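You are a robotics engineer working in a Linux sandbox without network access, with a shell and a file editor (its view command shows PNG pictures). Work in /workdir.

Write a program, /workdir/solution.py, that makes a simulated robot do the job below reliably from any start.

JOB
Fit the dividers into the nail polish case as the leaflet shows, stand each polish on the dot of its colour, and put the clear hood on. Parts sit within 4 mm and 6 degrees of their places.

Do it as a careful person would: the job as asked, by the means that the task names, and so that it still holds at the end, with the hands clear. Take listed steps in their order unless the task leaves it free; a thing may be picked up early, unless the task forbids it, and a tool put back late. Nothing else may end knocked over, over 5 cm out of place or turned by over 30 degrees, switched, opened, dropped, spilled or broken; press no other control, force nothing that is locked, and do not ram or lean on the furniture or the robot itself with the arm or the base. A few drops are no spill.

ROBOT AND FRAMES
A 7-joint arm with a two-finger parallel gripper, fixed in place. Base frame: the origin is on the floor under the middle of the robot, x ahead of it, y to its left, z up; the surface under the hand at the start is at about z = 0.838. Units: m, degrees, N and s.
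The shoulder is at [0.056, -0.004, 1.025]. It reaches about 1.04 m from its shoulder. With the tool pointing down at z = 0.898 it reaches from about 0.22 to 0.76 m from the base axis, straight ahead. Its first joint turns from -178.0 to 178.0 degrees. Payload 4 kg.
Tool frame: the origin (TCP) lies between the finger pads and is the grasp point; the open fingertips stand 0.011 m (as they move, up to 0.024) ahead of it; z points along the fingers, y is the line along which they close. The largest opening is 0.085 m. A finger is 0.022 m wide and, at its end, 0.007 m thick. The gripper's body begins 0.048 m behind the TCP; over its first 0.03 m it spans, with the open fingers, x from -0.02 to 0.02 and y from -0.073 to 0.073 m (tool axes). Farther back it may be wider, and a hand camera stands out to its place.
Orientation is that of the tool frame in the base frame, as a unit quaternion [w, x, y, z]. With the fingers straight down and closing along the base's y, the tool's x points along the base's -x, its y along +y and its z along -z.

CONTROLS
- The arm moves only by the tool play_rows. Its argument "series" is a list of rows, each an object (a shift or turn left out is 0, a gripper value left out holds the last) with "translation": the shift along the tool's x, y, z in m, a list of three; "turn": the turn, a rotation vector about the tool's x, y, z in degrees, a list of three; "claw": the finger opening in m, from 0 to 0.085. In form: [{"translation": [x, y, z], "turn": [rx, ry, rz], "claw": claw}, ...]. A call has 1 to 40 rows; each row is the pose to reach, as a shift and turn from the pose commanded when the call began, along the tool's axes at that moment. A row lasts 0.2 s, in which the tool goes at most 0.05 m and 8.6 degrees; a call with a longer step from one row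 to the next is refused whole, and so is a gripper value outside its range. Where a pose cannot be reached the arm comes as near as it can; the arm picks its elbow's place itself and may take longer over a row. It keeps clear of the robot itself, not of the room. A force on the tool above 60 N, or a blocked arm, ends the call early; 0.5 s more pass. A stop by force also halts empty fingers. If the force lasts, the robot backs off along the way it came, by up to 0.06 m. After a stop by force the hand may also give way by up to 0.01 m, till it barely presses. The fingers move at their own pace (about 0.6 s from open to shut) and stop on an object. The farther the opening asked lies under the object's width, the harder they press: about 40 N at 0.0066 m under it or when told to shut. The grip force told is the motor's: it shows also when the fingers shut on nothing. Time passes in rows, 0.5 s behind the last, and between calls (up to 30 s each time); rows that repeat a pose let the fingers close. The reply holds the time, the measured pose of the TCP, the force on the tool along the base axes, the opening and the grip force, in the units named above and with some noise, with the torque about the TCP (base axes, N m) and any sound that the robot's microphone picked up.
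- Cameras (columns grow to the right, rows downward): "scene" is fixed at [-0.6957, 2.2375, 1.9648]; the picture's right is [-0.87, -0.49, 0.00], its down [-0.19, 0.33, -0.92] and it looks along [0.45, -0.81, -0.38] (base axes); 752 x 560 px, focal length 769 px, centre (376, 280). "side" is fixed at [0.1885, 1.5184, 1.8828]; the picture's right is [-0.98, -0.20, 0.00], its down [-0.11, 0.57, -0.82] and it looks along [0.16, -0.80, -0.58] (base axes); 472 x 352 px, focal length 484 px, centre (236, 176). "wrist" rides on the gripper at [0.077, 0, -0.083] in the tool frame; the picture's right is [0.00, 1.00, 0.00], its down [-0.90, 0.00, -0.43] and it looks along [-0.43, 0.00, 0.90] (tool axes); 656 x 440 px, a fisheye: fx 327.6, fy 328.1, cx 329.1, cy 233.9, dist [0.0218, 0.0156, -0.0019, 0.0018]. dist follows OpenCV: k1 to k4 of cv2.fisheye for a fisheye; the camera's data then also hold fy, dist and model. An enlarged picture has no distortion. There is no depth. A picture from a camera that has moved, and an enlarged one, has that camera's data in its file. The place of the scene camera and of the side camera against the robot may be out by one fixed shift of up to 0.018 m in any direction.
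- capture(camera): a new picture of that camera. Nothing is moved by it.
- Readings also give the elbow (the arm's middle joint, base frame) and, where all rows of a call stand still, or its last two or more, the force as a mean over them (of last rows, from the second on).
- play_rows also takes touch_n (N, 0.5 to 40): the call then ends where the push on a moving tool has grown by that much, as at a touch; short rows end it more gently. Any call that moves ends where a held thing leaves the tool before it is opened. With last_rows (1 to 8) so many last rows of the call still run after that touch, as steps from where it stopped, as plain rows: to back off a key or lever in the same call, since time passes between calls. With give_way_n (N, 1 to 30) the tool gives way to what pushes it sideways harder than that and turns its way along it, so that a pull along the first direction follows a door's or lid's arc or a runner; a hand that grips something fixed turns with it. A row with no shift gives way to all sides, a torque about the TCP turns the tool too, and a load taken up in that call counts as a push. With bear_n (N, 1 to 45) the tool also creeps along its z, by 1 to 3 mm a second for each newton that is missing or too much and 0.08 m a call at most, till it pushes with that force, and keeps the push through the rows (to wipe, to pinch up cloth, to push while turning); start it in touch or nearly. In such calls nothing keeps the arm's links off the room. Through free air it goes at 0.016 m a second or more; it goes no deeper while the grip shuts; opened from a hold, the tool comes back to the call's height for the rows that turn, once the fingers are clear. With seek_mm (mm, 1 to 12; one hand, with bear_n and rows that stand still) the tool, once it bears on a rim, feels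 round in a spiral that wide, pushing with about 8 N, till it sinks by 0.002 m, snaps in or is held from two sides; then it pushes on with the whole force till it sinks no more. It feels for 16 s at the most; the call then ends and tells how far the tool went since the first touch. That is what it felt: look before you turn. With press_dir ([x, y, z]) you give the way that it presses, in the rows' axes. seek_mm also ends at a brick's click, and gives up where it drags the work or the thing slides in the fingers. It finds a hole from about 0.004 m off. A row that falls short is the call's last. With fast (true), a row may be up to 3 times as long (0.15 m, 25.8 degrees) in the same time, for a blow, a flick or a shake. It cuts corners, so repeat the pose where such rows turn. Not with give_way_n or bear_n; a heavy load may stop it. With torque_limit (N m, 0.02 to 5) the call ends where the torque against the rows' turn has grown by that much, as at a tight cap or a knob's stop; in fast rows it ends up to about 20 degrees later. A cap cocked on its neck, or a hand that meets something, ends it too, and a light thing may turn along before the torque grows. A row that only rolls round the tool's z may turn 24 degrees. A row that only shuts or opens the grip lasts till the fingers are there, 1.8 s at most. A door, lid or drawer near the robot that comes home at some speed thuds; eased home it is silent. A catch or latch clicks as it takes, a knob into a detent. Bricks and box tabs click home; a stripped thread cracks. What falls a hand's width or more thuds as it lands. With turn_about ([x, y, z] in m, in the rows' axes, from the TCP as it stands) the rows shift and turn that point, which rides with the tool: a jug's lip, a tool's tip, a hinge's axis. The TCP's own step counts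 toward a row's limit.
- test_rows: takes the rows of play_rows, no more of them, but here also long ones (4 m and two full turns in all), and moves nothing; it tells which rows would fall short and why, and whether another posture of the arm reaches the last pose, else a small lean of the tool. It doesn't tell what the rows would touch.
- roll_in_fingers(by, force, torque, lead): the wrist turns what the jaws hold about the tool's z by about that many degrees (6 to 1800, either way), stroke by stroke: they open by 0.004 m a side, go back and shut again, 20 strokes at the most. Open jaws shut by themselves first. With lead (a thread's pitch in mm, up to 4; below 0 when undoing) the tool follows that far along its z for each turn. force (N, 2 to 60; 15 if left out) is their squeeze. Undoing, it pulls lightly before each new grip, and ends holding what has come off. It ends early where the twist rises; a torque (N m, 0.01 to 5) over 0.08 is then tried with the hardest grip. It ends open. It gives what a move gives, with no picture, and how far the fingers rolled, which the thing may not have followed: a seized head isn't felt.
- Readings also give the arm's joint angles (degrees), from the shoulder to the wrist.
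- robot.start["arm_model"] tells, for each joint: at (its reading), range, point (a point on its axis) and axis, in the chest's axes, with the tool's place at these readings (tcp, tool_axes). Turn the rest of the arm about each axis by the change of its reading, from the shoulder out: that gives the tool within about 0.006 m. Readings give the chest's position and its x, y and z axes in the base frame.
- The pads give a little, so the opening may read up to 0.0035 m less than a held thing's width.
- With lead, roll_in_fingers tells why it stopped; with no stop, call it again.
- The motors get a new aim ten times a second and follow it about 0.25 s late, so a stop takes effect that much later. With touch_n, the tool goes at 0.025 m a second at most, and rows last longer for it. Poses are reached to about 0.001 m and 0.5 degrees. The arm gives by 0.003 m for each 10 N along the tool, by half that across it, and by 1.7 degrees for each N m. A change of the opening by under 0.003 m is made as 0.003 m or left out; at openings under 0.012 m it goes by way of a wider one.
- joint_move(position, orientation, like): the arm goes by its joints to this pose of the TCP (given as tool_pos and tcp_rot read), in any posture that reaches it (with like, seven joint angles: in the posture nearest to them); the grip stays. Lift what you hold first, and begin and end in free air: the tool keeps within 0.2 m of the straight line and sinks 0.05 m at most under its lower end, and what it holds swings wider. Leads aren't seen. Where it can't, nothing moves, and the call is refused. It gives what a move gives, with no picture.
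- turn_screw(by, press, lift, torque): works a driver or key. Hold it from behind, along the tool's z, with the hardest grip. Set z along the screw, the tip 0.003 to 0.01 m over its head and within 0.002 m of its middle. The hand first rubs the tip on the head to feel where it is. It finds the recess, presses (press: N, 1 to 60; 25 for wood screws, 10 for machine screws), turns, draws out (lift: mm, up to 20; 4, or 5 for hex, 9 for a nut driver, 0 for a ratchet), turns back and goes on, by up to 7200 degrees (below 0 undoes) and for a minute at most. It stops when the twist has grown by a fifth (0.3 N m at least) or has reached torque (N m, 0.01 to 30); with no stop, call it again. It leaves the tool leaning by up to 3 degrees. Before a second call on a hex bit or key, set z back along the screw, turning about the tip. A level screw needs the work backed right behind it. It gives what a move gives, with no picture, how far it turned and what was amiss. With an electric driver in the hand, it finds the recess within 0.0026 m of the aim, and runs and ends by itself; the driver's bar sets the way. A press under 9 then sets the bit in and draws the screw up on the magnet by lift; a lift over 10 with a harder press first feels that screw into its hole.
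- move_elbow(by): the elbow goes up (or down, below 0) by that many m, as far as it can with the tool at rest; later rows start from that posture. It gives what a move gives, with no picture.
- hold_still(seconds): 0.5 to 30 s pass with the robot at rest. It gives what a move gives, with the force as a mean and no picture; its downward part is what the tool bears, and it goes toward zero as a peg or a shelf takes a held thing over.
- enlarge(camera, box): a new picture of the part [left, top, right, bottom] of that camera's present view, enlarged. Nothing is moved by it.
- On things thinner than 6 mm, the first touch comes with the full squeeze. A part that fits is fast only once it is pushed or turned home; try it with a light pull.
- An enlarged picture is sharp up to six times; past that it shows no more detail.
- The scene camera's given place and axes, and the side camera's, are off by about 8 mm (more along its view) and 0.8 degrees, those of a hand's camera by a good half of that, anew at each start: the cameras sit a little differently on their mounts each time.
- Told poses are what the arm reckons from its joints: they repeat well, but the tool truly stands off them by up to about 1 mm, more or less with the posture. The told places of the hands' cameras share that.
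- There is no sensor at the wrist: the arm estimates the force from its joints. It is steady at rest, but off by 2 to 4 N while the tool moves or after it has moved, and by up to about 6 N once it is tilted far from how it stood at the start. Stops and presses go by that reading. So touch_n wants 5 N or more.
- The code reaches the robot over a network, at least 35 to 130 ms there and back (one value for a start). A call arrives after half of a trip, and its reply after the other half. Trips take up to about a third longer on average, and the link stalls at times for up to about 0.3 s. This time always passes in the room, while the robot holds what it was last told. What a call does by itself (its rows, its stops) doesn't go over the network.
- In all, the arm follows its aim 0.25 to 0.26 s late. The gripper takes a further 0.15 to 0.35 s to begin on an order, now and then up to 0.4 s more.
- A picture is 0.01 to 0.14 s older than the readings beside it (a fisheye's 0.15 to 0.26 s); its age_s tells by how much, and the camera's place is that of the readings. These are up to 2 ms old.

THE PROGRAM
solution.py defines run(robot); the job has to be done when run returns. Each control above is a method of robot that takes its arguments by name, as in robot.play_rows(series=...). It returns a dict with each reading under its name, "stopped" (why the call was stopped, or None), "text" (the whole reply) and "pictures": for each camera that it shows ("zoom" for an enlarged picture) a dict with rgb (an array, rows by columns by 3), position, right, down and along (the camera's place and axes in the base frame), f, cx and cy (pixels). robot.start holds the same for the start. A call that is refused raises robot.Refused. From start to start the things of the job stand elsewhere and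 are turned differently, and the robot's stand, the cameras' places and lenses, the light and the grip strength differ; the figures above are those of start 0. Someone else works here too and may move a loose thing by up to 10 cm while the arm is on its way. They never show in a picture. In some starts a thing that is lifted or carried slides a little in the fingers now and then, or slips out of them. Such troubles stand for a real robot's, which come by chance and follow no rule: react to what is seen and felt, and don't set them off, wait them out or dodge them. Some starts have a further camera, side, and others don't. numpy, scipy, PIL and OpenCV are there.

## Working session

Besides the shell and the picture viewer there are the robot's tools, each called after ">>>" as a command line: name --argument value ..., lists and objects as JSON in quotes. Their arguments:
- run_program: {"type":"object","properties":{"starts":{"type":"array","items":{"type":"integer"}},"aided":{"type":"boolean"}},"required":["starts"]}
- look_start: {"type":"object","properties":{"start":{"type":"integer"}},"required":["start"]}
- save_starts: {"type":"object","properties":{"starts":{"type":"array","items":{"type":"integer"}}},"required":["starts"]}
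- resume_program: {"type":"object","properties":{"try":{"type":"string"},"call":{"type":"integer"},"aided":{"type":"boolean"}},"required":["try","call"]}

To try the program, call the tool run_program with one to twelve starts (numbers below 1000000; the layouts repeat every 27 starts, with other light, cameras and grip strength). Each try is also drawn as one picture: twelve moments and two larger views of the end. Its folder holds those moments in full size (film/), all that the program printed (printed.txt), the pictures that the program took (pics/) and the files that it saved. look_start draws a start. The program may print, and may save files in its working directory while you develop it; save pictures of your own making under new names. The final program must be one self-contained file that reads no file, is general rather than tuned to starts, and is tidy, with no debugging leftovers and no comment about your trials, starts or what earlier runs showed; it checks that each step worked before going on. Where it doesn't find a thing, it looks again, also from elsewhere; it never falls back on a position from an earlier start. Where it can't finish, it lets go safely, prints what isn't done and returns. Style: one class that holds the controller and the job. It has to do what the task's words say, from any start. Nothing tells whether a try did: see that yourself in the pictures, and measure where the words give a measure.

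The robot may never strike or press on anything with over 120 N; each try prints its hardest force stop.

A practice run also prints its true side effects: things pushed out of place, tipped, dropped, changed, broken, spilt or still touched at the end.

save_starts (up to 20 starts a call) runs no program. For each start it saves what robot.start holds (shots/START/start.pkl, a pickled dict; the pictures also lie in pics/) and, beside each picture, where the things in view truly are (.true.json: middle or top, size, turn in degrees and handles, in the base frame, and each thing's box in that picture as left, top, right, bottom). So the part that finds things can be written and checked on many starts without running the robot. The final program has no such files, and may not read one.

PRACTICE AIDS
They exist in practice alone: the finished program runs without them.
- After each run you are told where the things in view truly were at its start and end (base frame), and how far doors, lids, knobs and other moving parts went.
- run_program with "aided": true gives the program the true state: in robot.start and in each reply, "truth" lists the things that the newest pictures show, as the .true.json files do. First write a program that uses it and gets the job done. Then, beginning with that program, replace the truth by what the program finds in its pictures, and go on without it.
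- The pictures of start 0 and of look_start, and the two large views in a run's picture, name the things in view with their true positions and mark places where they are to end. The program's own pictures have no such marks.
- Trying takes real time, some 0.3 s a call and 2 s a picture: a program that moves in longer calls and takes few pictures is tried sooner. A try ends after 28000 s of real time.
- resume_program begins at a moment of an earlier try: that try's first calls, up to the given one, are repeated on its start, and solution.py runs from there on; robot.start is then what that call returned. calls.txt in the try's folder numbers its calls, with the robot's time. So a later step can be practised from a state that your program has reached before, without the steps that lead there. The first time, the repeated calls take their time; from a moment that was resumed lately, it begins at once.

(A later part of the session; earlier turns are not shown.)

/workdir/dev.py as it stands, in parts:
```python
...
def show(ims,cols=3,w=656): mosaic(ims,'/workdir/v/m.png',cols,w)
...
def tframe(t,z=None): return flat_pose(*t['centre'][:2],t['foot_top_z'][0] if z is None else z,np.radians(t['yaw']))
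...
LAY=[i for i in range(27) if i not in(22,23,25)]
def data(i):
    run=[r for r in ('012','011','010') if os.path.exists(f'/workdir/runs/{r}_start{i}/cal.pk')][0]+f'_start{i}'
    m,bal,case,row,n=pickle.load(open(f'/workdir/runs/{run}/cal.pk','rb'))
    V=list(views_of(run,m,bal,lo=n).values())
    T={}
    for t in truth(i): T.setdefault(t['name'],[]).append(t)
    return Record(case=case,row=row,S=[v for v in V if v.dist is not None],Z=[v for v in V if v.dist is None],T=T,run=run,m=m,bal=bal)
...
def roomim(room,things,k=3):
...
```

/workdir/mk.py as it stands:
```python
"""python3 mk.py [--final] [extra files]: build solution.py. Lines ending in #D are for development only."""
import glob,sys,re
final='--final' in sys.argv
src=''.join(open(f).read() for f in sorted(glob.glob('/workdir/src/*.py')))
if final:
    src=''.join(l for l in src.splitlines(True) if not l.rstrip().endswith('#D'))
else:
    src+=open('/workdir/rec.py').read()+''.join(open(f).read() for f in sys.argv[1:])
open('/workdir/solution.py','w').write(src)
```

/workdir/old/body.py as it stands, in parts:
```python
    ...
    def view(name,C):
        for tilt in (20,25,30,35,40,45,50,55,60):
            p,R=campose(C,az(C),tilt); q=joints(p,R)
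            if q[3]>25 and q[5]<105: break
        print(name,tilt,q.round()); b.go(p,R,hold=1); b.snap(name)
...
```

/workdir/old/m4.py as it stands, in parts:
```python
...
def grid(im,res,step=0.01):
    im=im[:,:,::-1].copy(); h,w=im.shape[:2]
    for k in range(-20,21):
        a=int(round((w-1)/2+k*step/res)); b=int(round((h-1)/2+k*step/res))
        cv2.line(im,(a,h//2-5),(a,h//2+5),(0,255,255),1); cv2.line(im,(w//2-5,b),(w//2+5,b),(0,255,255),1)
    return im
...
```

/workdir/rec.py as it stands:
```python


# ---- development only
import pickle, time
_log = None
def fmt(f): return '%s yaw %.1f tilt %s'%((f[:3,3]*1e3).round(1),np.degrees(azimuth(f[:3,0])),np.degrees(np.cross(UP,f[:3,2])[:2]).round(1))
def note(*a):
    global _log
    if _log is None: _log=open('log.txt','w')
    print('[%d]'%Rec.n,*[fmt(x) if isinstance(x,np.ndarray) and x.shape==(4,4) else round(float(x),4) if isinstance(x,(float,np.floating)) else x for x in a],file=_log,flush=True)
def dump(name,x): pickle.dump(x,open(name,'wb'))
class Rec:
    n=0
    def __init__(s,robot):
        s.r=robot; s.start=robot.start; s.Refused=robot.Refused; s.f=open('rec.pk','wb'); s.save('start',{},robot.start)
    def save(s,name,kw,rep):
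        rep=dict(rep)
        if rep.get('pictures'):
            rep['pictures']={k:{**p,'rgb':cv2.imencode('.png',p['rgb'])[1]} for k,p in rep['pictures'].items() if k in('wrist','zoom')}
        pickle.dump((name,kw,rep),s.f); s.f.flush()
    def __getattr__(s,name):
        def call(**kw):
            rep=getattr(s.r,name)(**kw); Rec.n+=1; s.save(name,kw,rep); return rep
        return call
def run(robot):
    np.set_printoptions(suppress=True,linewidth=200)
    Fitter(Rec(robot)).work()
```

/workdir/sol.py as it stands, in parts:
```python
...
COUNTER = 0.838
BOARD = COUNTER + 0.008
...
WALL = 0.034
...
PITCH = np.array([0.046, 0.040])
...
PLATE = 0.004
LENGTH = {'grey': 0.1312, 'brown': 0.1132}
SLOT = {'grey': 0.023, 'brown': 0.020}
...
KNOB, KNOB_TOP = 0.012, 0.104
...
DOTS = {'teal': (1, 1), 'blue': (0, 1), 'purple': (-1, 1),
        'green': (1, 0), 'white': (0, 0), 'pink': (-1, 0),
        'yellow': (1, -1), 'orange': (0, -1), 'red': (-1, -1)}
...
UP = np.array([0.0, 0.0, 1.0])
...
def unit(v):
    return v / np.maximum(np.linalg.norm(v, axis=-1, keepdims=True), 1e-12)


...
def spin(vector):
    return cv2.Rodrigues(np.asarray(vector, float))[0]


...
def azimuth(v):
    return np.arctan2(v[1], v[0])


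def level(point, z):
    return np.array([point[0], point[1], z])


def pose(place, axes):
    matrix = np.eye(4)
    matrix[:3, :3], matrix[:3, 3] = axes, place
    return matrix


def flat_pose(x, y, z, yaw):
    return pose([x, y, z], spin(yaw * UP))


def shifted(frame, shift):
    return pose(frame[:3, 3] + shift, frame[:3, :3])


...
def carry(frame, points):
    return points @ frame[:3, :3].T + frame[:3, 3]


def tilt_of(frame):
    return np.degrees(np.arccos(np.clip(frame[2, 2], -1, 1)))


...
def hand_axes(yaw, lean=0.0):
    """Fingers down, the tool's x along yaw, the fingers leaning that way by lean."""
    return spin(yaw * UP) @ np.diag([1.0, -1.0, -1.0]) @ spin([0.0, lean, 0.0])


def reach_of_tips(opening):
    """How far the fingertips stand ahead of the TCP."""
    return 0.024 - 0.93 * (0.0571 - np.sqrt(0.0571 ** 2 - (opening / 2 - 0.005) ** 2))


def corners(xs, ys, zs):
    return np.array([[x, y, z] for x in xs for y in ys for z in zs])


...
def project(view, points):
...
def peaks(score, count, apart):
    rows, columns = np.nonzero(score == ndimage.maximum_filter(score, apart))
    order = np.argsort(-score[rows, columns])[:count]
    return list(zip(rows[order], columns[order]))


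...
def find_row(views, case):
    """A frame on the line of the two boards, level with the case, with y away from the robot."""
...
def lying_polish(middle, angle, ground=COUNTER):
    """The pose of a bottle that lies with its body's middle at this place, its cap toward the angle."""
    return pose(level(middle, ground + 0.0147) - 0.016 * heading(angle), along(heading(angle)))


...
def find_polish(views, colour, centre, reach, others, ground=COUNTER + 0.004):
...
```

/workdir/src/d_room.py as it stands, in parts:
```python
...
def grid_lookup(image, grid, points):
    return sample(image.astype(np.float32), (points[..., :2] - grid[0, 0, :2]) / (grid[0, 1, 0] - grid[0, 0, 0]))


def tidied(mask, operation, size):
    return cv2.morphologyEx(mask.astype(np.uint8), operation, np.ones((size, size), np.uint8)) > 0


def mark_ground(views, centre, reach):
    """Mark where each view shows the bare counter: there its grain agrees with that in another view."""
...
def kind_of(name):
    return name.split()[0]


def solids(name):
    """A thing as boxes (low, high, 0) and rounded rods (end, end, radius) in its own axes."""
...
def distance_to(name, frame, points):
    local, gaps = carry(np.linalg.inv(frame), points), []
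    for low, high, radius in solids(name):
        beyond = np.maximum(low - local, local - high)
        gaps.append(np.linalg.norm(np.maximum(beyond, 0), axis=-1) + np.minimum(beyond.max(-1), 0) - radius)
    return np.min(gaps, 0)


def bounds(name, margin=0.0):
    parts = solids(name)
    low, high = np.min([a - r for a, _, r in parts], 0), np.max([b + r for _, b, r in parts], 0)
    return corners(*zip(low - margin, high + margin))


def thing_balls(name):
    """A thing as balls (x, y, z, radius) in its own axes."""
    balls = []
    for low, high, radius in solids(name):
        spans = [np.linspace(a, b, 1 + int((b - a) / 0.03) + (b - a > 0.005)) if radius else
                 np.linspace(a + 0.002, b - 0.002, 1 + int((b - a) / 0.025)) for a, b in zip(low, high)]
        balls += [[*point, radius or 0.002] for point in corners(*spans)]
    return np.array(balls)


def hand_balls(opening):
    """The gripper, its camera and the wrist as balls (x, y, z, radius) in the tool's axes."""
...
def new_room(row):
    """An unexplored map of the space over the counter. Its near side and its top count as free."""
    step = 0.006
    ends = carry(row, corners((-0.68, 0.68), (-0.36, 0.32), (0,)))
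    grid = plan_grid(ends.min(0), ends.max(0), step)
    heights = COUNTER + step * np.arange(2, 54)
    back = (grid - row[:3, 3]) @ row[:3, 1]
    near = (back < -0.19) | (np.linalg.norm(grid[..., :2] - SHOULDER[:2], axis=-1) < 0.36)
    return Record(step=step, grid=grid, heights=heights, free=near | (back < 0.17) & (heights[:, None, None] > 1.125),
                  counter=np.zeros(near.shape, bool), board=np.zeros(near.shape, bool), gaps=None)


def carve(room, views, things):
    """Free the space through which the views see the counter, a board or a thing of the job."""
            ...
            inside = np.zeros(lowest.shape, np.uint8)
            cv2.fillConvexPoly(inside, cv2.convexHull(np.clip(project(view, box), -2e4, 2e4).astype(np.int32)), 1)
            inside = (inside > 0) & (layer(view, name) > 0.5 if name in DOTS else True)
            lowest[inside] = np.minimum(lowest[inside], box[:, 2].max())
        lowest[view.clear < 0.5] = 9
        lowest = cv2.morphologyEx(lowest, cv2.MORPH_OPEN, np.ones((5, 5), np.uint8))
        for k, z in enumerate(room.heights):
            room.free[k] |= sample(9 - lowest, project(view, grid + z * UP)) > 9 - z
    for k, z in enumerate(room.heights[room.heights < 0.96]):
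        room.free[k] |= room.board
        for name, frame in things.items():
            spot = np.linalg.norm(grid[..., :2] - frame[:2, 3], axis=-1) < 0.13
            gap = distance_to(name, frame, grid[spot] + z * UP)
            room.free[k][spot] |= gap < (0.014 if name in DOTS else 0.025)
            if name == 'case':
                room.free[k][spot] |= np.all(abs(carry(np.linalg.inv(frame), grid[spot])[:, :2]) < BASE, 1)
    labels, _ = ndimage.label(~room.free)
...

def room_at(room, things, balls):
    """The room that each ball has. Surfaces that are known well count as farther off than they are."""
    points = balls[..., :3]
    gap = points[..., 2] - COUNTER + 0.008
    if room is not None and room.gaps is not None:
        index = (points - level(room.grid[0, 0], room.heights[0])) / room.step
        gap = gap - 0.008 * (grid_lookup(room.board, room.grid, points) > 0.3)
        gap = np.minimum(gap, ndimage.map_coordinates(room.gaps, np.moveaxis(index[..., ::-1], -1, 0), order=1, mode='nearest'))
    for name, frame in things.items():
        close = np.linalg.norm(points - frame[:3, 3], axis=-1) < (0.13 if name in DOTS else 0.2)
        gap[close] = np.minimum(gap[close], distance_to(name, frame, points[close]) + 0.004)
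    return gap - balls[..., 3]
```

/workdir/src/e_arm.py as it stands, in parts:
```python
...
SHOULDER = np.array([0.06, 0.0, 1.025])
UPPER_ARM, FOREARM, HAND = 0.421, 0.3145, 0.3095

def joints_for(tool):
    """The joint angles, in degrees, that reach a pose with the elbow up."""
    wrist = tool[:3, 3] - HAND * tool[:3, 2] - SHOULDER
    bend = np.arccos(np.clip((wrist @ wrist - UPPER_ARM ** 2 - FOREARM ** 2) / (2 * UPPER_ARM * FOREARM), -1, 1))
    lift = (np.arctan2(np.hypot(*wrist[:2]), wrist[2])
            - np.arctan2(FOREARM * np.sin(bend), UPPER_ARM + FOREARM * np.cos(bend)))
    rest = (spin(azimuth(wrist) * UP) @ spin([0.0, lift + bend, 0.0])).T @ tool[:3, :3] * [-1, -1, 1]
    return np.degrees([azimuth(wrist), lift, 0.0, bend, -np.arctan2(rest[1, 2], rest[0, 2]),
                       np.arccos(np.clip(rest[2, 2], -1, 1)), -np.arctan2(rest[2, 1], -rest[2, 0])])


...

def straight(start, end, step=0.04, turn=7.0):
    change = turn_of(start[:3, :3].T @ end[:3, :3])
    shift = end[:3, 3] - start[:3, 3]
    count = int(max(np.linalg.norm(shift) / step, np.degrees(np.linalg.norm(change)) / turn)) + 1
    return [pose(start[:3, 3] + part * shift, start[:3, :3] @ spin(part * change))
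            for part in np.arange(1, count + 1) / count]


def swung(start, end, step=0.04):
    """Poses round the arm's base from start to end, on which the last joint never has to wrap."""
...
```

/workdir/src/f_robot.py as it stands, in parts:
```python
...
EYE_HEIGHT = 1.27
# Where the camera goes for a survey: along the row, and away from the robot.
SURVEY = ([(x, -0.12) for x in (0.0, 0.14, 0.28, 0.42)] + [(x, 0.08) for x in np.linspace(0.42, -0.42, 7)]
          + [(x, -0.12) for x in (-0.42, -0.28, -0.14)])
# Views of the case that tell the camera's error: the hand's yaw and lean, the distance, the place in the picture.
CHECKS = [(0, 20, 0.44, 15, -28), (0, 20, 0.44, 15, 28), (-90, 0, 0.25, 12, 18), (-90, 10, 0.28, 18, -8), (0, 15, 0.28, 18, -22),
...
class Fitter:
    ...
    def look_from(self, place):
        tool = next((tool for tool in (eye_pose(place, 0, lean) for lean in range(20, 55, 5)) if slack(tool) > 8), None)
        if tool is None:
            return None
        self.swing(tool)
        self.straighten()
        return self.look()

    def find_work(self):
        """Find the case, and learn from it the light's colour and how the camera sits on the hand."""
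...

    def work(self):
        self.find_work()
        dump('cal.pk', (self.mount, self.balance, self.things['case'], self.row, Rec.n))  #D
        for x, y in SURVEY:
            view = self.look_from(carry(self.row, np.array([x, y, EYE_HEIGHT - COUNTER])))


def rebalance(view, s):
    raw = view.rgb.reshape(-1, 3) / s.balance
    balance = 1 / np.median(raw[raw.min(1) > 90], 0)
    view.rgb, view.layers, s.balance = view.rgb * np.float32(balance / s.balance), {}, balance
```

```bash
cd /workdir && python3 - <<'EOF'
def sub(f,a,b):
    s=open(f).read(); assert s.count(a)==1,(f,a,s.count(a)); open(f,'w').write(s.replace(a,b))
f='src/e_arm.py'
s=open(f).read()
a=s.index('def joints_for'); b=s.index('def straight')
s=s[:a]+'''def joints_for(tools):
    """The joint angles, in degrees, that reach a pose, or each of several, with the elbow up."""
    x, y, z = (tools[..., :3, 3] - HAND * tools[..., :3, 2] - SHOULDER).T
    bend = np.arccos(np.clip((x * x + y * y + z * z - UPPER_ARM ** 2 - FOREARM ** 2) / (2 * UPPER_ARM * FOREARM), -1, 1))
    lift = np.arctan2(np.hypot(x, y), z) - np.arctan2(FOREARM * np.sin(bend), UPPER_ARM + FOREARM * np.cos(bend))
    forearm = Rotation.from_euler('ZY', np.stack([np.arctan2(y, x), lift + bend], -1))
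    rest = forearm.inv().as_matrix() @ tools[..., :3, :3]
    return np.degrees([np.arctan2(y, x), lift, 0 * x, bend, -np.arctan2(rest[..., 1, 2], rest[..., 0, 2]),
                       np.arccos(np.clip(rest[..., 2, 2], -1, 1)), -np.arctan2(-rest[..., 2, 1], rest[..., 2, 0])])


def slack(tools):
    """How many degrees the nearest joint keeps from an awkward angle; below 0 the pose is out of reach."""
    first, _, _, elbow, roll, wrist, twist = joints_for(tools)
    return np.min([150 - abs(first), elbow - 16, 140 - elbow, 120 - abs(roll), wrist - 14, 113 - wrist, 160 - abs(twist)], 0)


'''+s[b:]
open(f,'w').write(s)

f='src/d_room.py'
s=open(f).read()
a=s.index('def room_at')
s=s[:a]+'''def room_at(room, things, tools, balls):
    """For each pose, the room that its balls have. Surfaces that are known well count as farther off than they are."""
    points = np.swapaxes(tools[:, :3, :3] @ balls[:, :3].T + tools[:, :3, 3:], 1, 2)
    radii = np.broadcast_to(balls[:, 3], points.shape[:2])
    gap = points[..., 2] - radii - COUNTER
    if room is not None:
        index = (points - level(room.grid[0, 0], room.heights[0])) / room.step
        gap = np.minimum(5 * (gap - (BOARD - COUNTER) * (grid_lookup(room.board, room.grid, points) > 0.3)),
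                         ndimage.map_coordinates(room.gaps, index.T[::-1], order=1, mode='nearest').T - radii)
    for name, frame in things.items():
        close = np.linalg.norm(points - frame[:3, 3], axis=-1) < (0.14 if name in DOTS else 0.2)
        gap[close] = np.minimum(gap[close], 1.7 * (distance_to(name, frame, points[close]) - radii[close]))
    return gap.min(1)


def free_spots(room, things, frame, name, count):
    """Shifts that bring a thing to the barest stretches of the counter within easy reach, the nearer the better."""
    bare = tidied(room.counter, cv2.MORPH_CLOSE, 7) & ~room.board & np.all(room.gaps[:12] > 0, 0)
    for other, place in things.items():
        hull = (carry(place, bounds(other))[:, :2] - room.grid[0, 0, :2]) / room.step
        bare = cv2.fillConvexPoly(bare.astype(np.uint8), cv2.convexHull(hull.round().astype(np.int32)), 0) > 0
    margins = ndimage.distance_transform_edt(np.pad(bare, 1))[1:-1, 1:-1] * room.step
    spots = room.grid[::2, ::2]
    foot = carry(frame, corners(*np.linspace(bounds(name)[0], bounds(name)[-1], 4).T)) - frame[:3, 3]
    margin = grid_lookup(margins, room.grid, spots[:, :, None] + foot).min(-1)
    merit = (np.minimum(margin, 0.07) - 0.3 * np.maximum(abs(np.linalg.norm((spots - SHOULDER)[..., :2], axis=-1) - 0.47) - 0.08, 0)
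             - 0.05 * np.linalg.norm((spots - frame[:3, 3])[..., :2], axis=-1))
    merit[margin < 0.015] = -1
    return [level(spots[j, i] - frame[:3, 3], 0.0) for j, i in peaks(merit, count, 7) if merit[j, i] > -1]
'''
open(f,'w').write(s)
EOF
cat > src/e_plan.py <<'EOF'


# ------------------------------------------------------------------ planning

SPARE = 0.014


def seat_of(name):
    """Where a part belongs, in the case's axes."""
    kind, side = kind_of(name), 1 if name.endswith('1') else -1
    if kind in DOTS:
        return flat_pose(*PITCH * DOTS[kind], 0.0, 0.0)
    if kind == 'grey':
        return flat_pose(0.0, side * SLOT['brown'], 0.0, 0.0)
    return flat_pose(side * SLOT['grey'], 0.0, 0.0, np.pi / 2) if kind == 'brown' else np.eye(4)


def rise_of(name):
    """How high over a place a part is brought before it is lowered."""
    return 0.06 if kind_of(name) in LENGTH else 0.09


def turns_of(name):
    """The turns about its own z that leave a part the same."""
    count = 24 if name in DOTS else 2
    return np.array([flat_pose(0, 0, 0, 2 * np.pi * k / count) for k in range(count)])


def grasps_of(name, frame):
    """Ways to hold a part: the tool's pose in the part's axes, the width there, and a cost."""
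    if name == 'hood':
        holds = [(KNOB_TOP - 0.009, 2 * KNOB, 0.008, yaw, lean, 0.0) for yaw in range(0, 180, 15) for lean in range(-40, 41, 10)]
    elif name not in DOTS:
        holds = [(WALL - 0.008, PLATE, 0.009, 0, lean, 0.0) for lean in range(-30, 31, 5)]
    else:
        widest = 45 if tilt_of(frame) < 10 else 90
        holds = [(height, width, inset, 0, lean, cost - 60 * inset) for lean in range(-widest, widest + 1, 5)
                 for height, width, cost in ((0.058, 0.016, 0.0), (0.016, 0.0296, 0.3)) for inset in (0.010, 0.007, 0.004)]
    grasps = []
    for height, width, inset, yaw, lean, cost in holds:
        axes = hand_axes(np.radians(yaw), np.radians(lean))
        grasps.append(Record(tool=pose(height * UP - (reach_of_tips(width) - inset) * axes[:, 2], axes), width=width, cost=cost))
    return grasps


def ease_of(room, things, name, tools, width):
    """How easily the open hand comes straight down to each pose: 1 is with comfort, under 0.5 not at all."""
    balls = hand_balls(width + SPARE) + [0, 0, reach_of_tips(width) - reach_of_tips(width + SPARE), 0]
    ease = np.full(len(tools), 3.0)
    for part in (0.0, 1.0, 0.5, 0.25, 0.75, 0.12):
        alive = ease > 0.3
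        if alive.any():
            raised = flat_pose(0, 0, part * rise_of(name), 0) @ tools[alive]
            ease[alive] = np.min([ease[alive], slack(raised) / 6, room_at(room, things, raised, balls) / 0.01], 0)
    return ease


def best_turns(room, things, name, frame, grasps):
    """For each grasp of a part at this pose: the best merit, its ease, and the part's pose turned to suit it."""
    frames, found = frame @ turns_of(name), []
    for grasp in grasps:
        tools = frames @ grasp.tool
        ease = ease_of(room, {**things, name: frame}, name, tools, grasp.width)
        awkward = (np.degrees(np.arccos(np.clip(-tools[:, 2, 2], -1, 1))) / 35) ** 1.5 + (joints_for(tools)[6] / 130) ** 2
        merit = 10 * np.minimum(ease, 1) + np.minimum(ease, 2) - awkward
        k = np.argmax(merit)
        found.append((merit[k], ease[k], frames[k]))
    return found


def plan_move(room, things, name, goals):
    """The best way to take a part to one of the goals, given as (pose, cost), or None."""
    others = {other: frame for other, frame in things.items() if other != name}
    grasps = grasps_of(name, things[name])
    picks = [(grasp, *pick) for grasp, pick in zip(grasps, best_turns(room, others, name, things[name], grasps)) if pick[1] > 0.5]
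    plans = []
    for index, (goal, cost) in enumerate(goals):
        places = best_turns(room, others, name, goal, [pick[0] for pick in picks])
        plans += [Record(merit=merit + place[0] - cost - grasp.cost, ease=min(ease, place[1]), grasp=grasp, start=start,
                         goal=place[2], index=index) for (grasp, merit, ease, start), place in zip(picks, places) if place[1] > 0.5]
    return max(plans, key=lambda plan: plan.merit, default=None)


def resting_places(room, things, name):
    """Goals on the bare counter: upright, or for a lying bottle also lying another way."""
    frame, others = things[name], {other: place for other, place in things.items() if other != name}
    upright = flat_pose(*frame[:2, 3], COUNTER, azimuth(frame[:3, 0]))
    goals = [(shifted(upright, shift), 1.5 + 3 * np.linalg.norm(shift)) for shift in free_spots(room, others, upright, name, 4)]
    if tilt_of(frame) > 45:
        for turn in (-np.pi / 2, np.pi / 2):
            lying = lying_polish(frame[:3, 3], azimuth(frame[:3, 3] - SHOULDER) + turn)
            goals += [(shifted(lying, shift), 8.0) for shift in free_spots(room, others, lying, name, 1)]
    return goals


def plan_route(room, things, start, end, balls):
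    """The lowest way from start to end on which the balls keep clear of everything, and its ease."""
    def drawn_in(tool, z, radius):
        offset = level(tool[:3, 3] - SHOULDER, 0.0)
        return pose(level(SHOULDER + unit(offset) * min(np.linalg.norm(offset), radius), z), tool[:3, :3])

    def upright(tool):
        return pose(tool[:3, 3], spin(np.cross(tool[:3, 2], -UP) / np.sinc(np.arccos(np.clip(-tool[2, 2], -1, 1)) / np.pi)) @ tool[:3, :3])

    ends = np.array([start, end])
    wanted = np.clip(0.9 * room_at(room, things, ends, balls).min(), 0.004, 0.025)
    leeway = np.clip(slack(ends).min() - 3, -30, 3)
    best = (-np.inf, None)
    for lift, radius, level_out in [(lift, radius, level_out) for lift in (0.0, 0.04, 0.08, 0.13, 0.2)
                                    for radius in (1.0, 0.58, 0.48) for level_out in (False, True)]:
        heights = np.minimum(np.maximum(ends[:, 2, 3], ends[:, 2, 3].min() + lift), np.maximum(ends[:, 2, 3], 1.2))
        first, last = (drawn_in(tool, z, radius) for tool, z in zip(ends, heights))
        middle = swung(first, upright(first)) + swung(upright(first), upright(last)) + swung(upright(last), last) if level_out else swung(first, last)
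        path = straight(start, first) + middle + straight(last, end)
        dense = np.array([tool for a, b in zip([start] + path, path) for tool in straight(a, b, 0.012, 3.0)])
        ease = min(room_at(room, things, dense, balls).min() / wanted, 1 + (slack(dense).min() - leeway) / 8)
        if ease > best[0]:
            best = ease, path
        if ease >= 1:
            break
    return best
EOF
cat > t11.py <<'EOF'
from dev import *
def true_things(d):
    th={'case':d.case,'hood':tframe(d.T['clear hood'][0])}
    for k,n in (('grey','long grey divider'),('brown','short brown divider')):
        for j,t in enumerate(sorted(d.T[n],key=lambda t:np.linalg.norm(np.array(t['centre'])-d.case[:3,3]))): th[k+' %d'%(j+1)]=tframe(t)
    return th
def prep(i):
    d=data(i); S=d.S; c=d.case[:3,3]; mark_ground(S,c,.65); th=true_things(d)
    row=find_row(S,d.case)
    for col in DOTS:
        t=d.T.get(col+' nail polish'); r=find_polish(S,col,c,.6,th)
        if t: r=[x for x in r if np.linalg.norm(x[1][:3,3]+.036*x[1][:3,2]-t[0]['centre'])<.01]
        if r: th[col]=r[0][1]
    room=new_room(row); carve(room,S,th)
    pickle.dump((room,th,row),open(f'/workdir/v/room{i}.pk','wb'))
    return roomim(room,th,2)
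if __name__=='__main__':
    from multiprocessing import Pool
    cv2.setNumThreads(1)
    L=[i for i in LAY if i not in(3,6,10,15)]
    ims=Pool(2).map(prep,L)
    show([np.ascontiguousarray(i) for i in ims[:10]],5,360)
EOF
time python3 t11.py
```

```text
real	4m25.094s
user	8m25.398s
sys	0m5.127s
```

View /workdir/v/m.png

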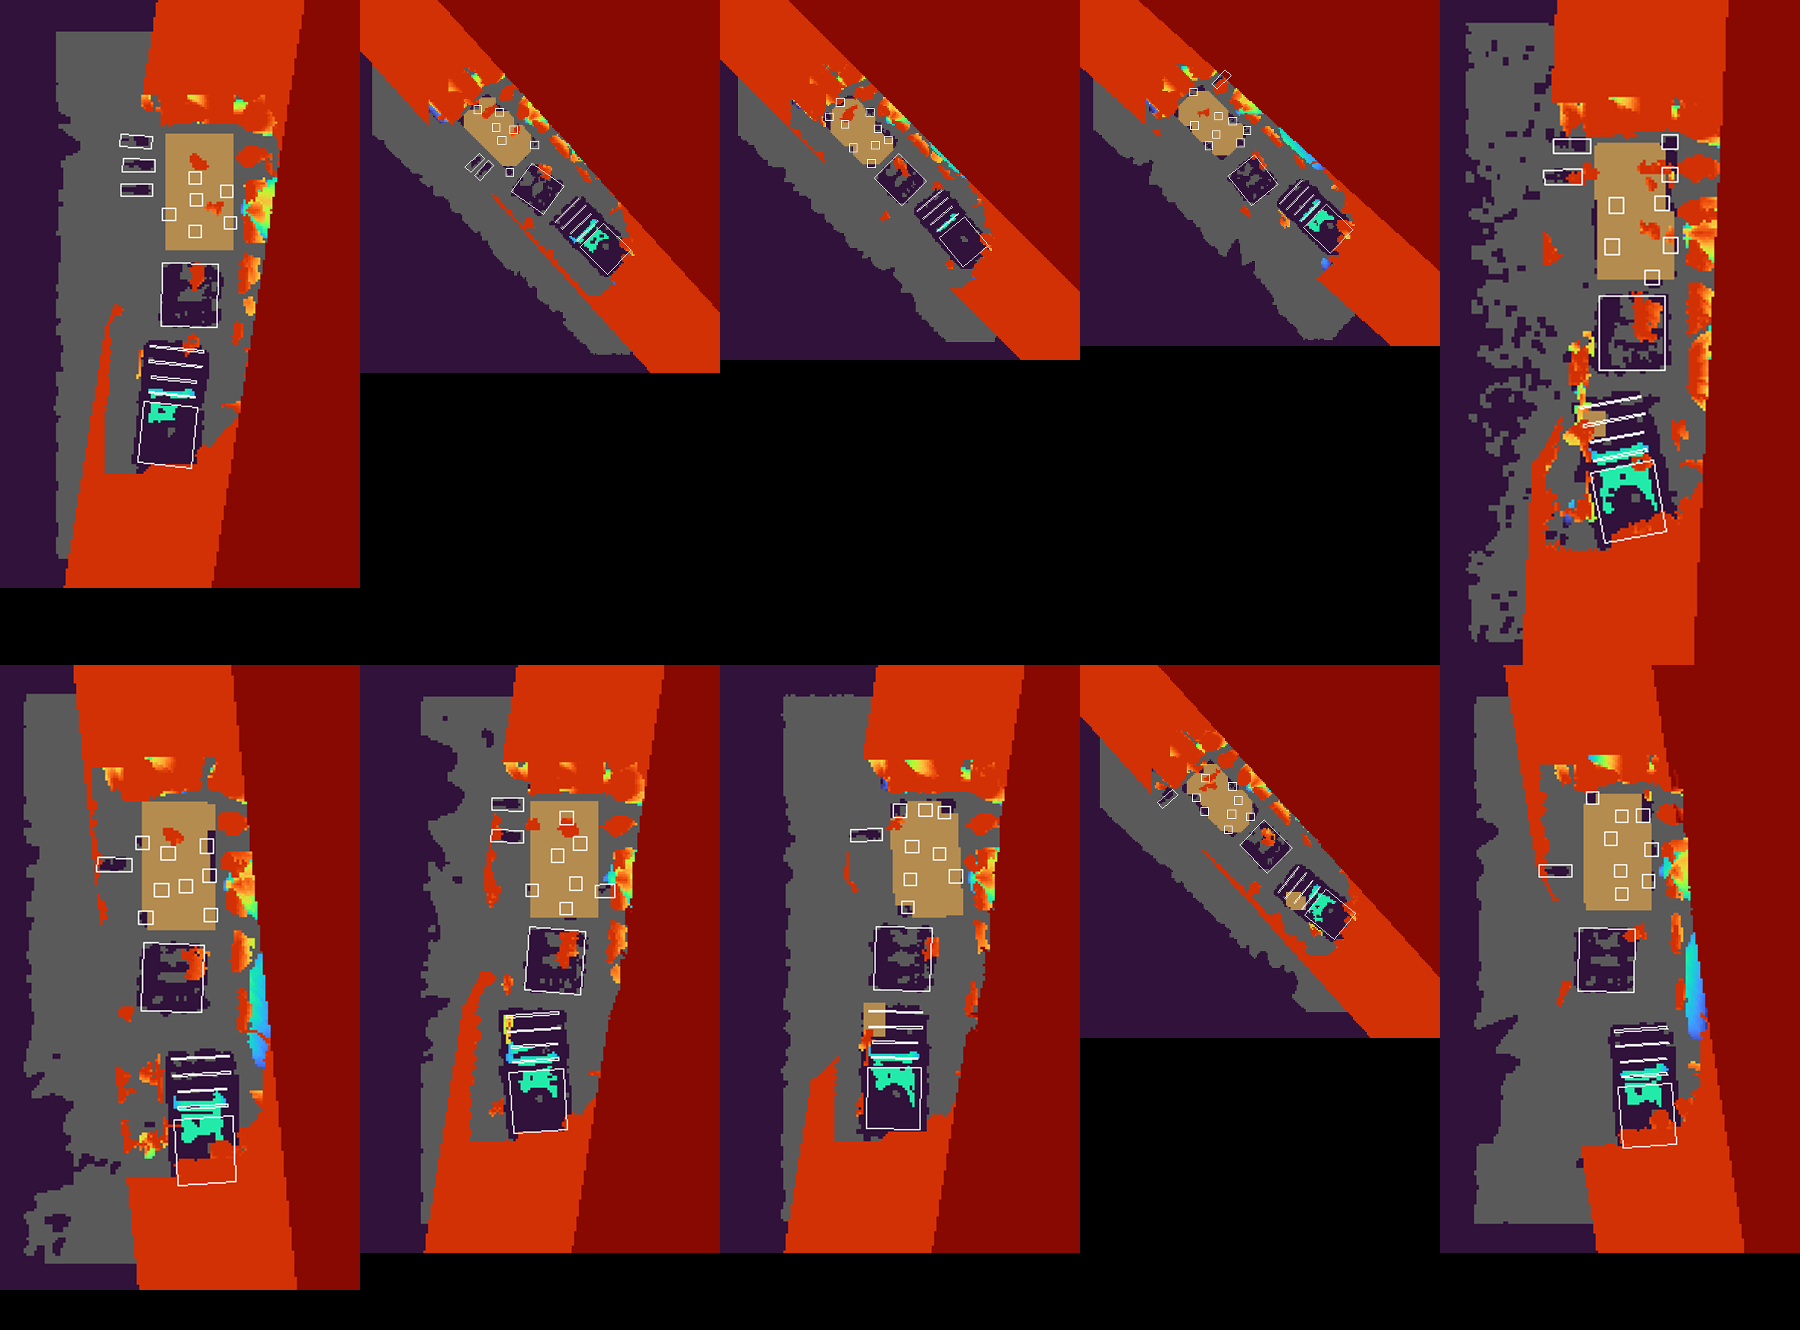

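```bash
cd /workdir && python3 - <<'EOF'
def sub(f,a,b):
    s=open(f).read(); assert s.count(a)==1,(f,a,s.count(a)); open(f,'w').write(s.replace(a,b))
f='src/d_room.py'
s=open(f).read()
a=s.index("    for k, z in enumerate(room.heights[room.heights < 0.96]):"); b=s.index('def room_at')
s=s[:a]+'''    room.free[room.heights < 0.96] |= room.board
    for name, frame in things.items():
        spot = np.linalg.norm(grid[..., :2] - frame[:2, 3], axis=-1) < 0.14
        points = grid[spot] + room.heights[:, None, None] * UP
        local, box = carry(np.linalg.inv(frame), points), bounds(name, 0.02)
        room.free[:, spot] |= (distance_to(name, frame, points) < 0.014 if name in DOTS
                               else np.all((local > box[0]) & (local < box[-1]), -1))
    solid = ~room.free
    for k in np.nonzero(room.heights > 1.03)[0]:
        solid[k] &= tidied(solid[k - 1], cv2.MORPH_DILATE, 1 + 2 * (k % 2)) | room.wall
    labels, _ = ndimage.label(solid)
    solid &= (np.bincount(labels.ravel()) > 60)[labels]
    room.gaps = room.step * (ndimage.distance_transform_edt(~solid) - ndimage.distance_transform_edt(solid)).astype(np.float32)


'''+s[b:]
s=s.replace("counter=np.zeros(near.shape, bool), board","wall=back > 0.17, counter=np.zeros(near.shape, bool), board")
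open(f,'w').write(s)
sub(f,'''def thing_balls(name):''','''def hidden(view, things):
    """The view without the parts of it that these things cover."""
    clear = view.clear.copy()
    for name, frame in things.items():
        for low, high, radius in solids(name):
            pixels = project(view, carry(frame, corners(*zip(low - radius - 0.001, high + radius + 0.001))))
            cv2.fillConvexPoly(clear, cv2.convexHull(np.clip(pixels, -2e4, 2e4).astype(np.int32)), 0)
    return Record(**{**vars(view), 'clear': clear})


def thing_balls(name):''')

f='src/f_robot.py'
s=open(f).read()
a=s.index("    def work(self):")
s=s[:a]+'''    def work(self):
        self.find_work()
        dump('cal.pk', (self.mount, self.balance, self.things['case'], self.row, Rec.n))  #D
        views = []
        for line in SURVEY:
            views += [view for x, y in line if (view := self.look_from(carry(self.row, np.array([x, y, EYE_HEIGHT - COUNTER]))))]
            self.row = find_row(views, self.things['case'])
            note('row', self.row)  #D
'''+s[s.index('\n\ndef rebalance'):]
a=s.index('SURVEY = ('); b=s.index('# Views of the case')
s=s[:a]+'''SURVEY = [[(x, -0.12) for x in np.linspace(-0.42, 0.42, 7)], [(x, 0.08) for x in np.linspace(0.42, -0.42, 7)]]
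'''+s[b:]
open(f,'w').write(s)
EOF
python3 mk.py && python3 -c "import solution"
```

```text
(no output)
```

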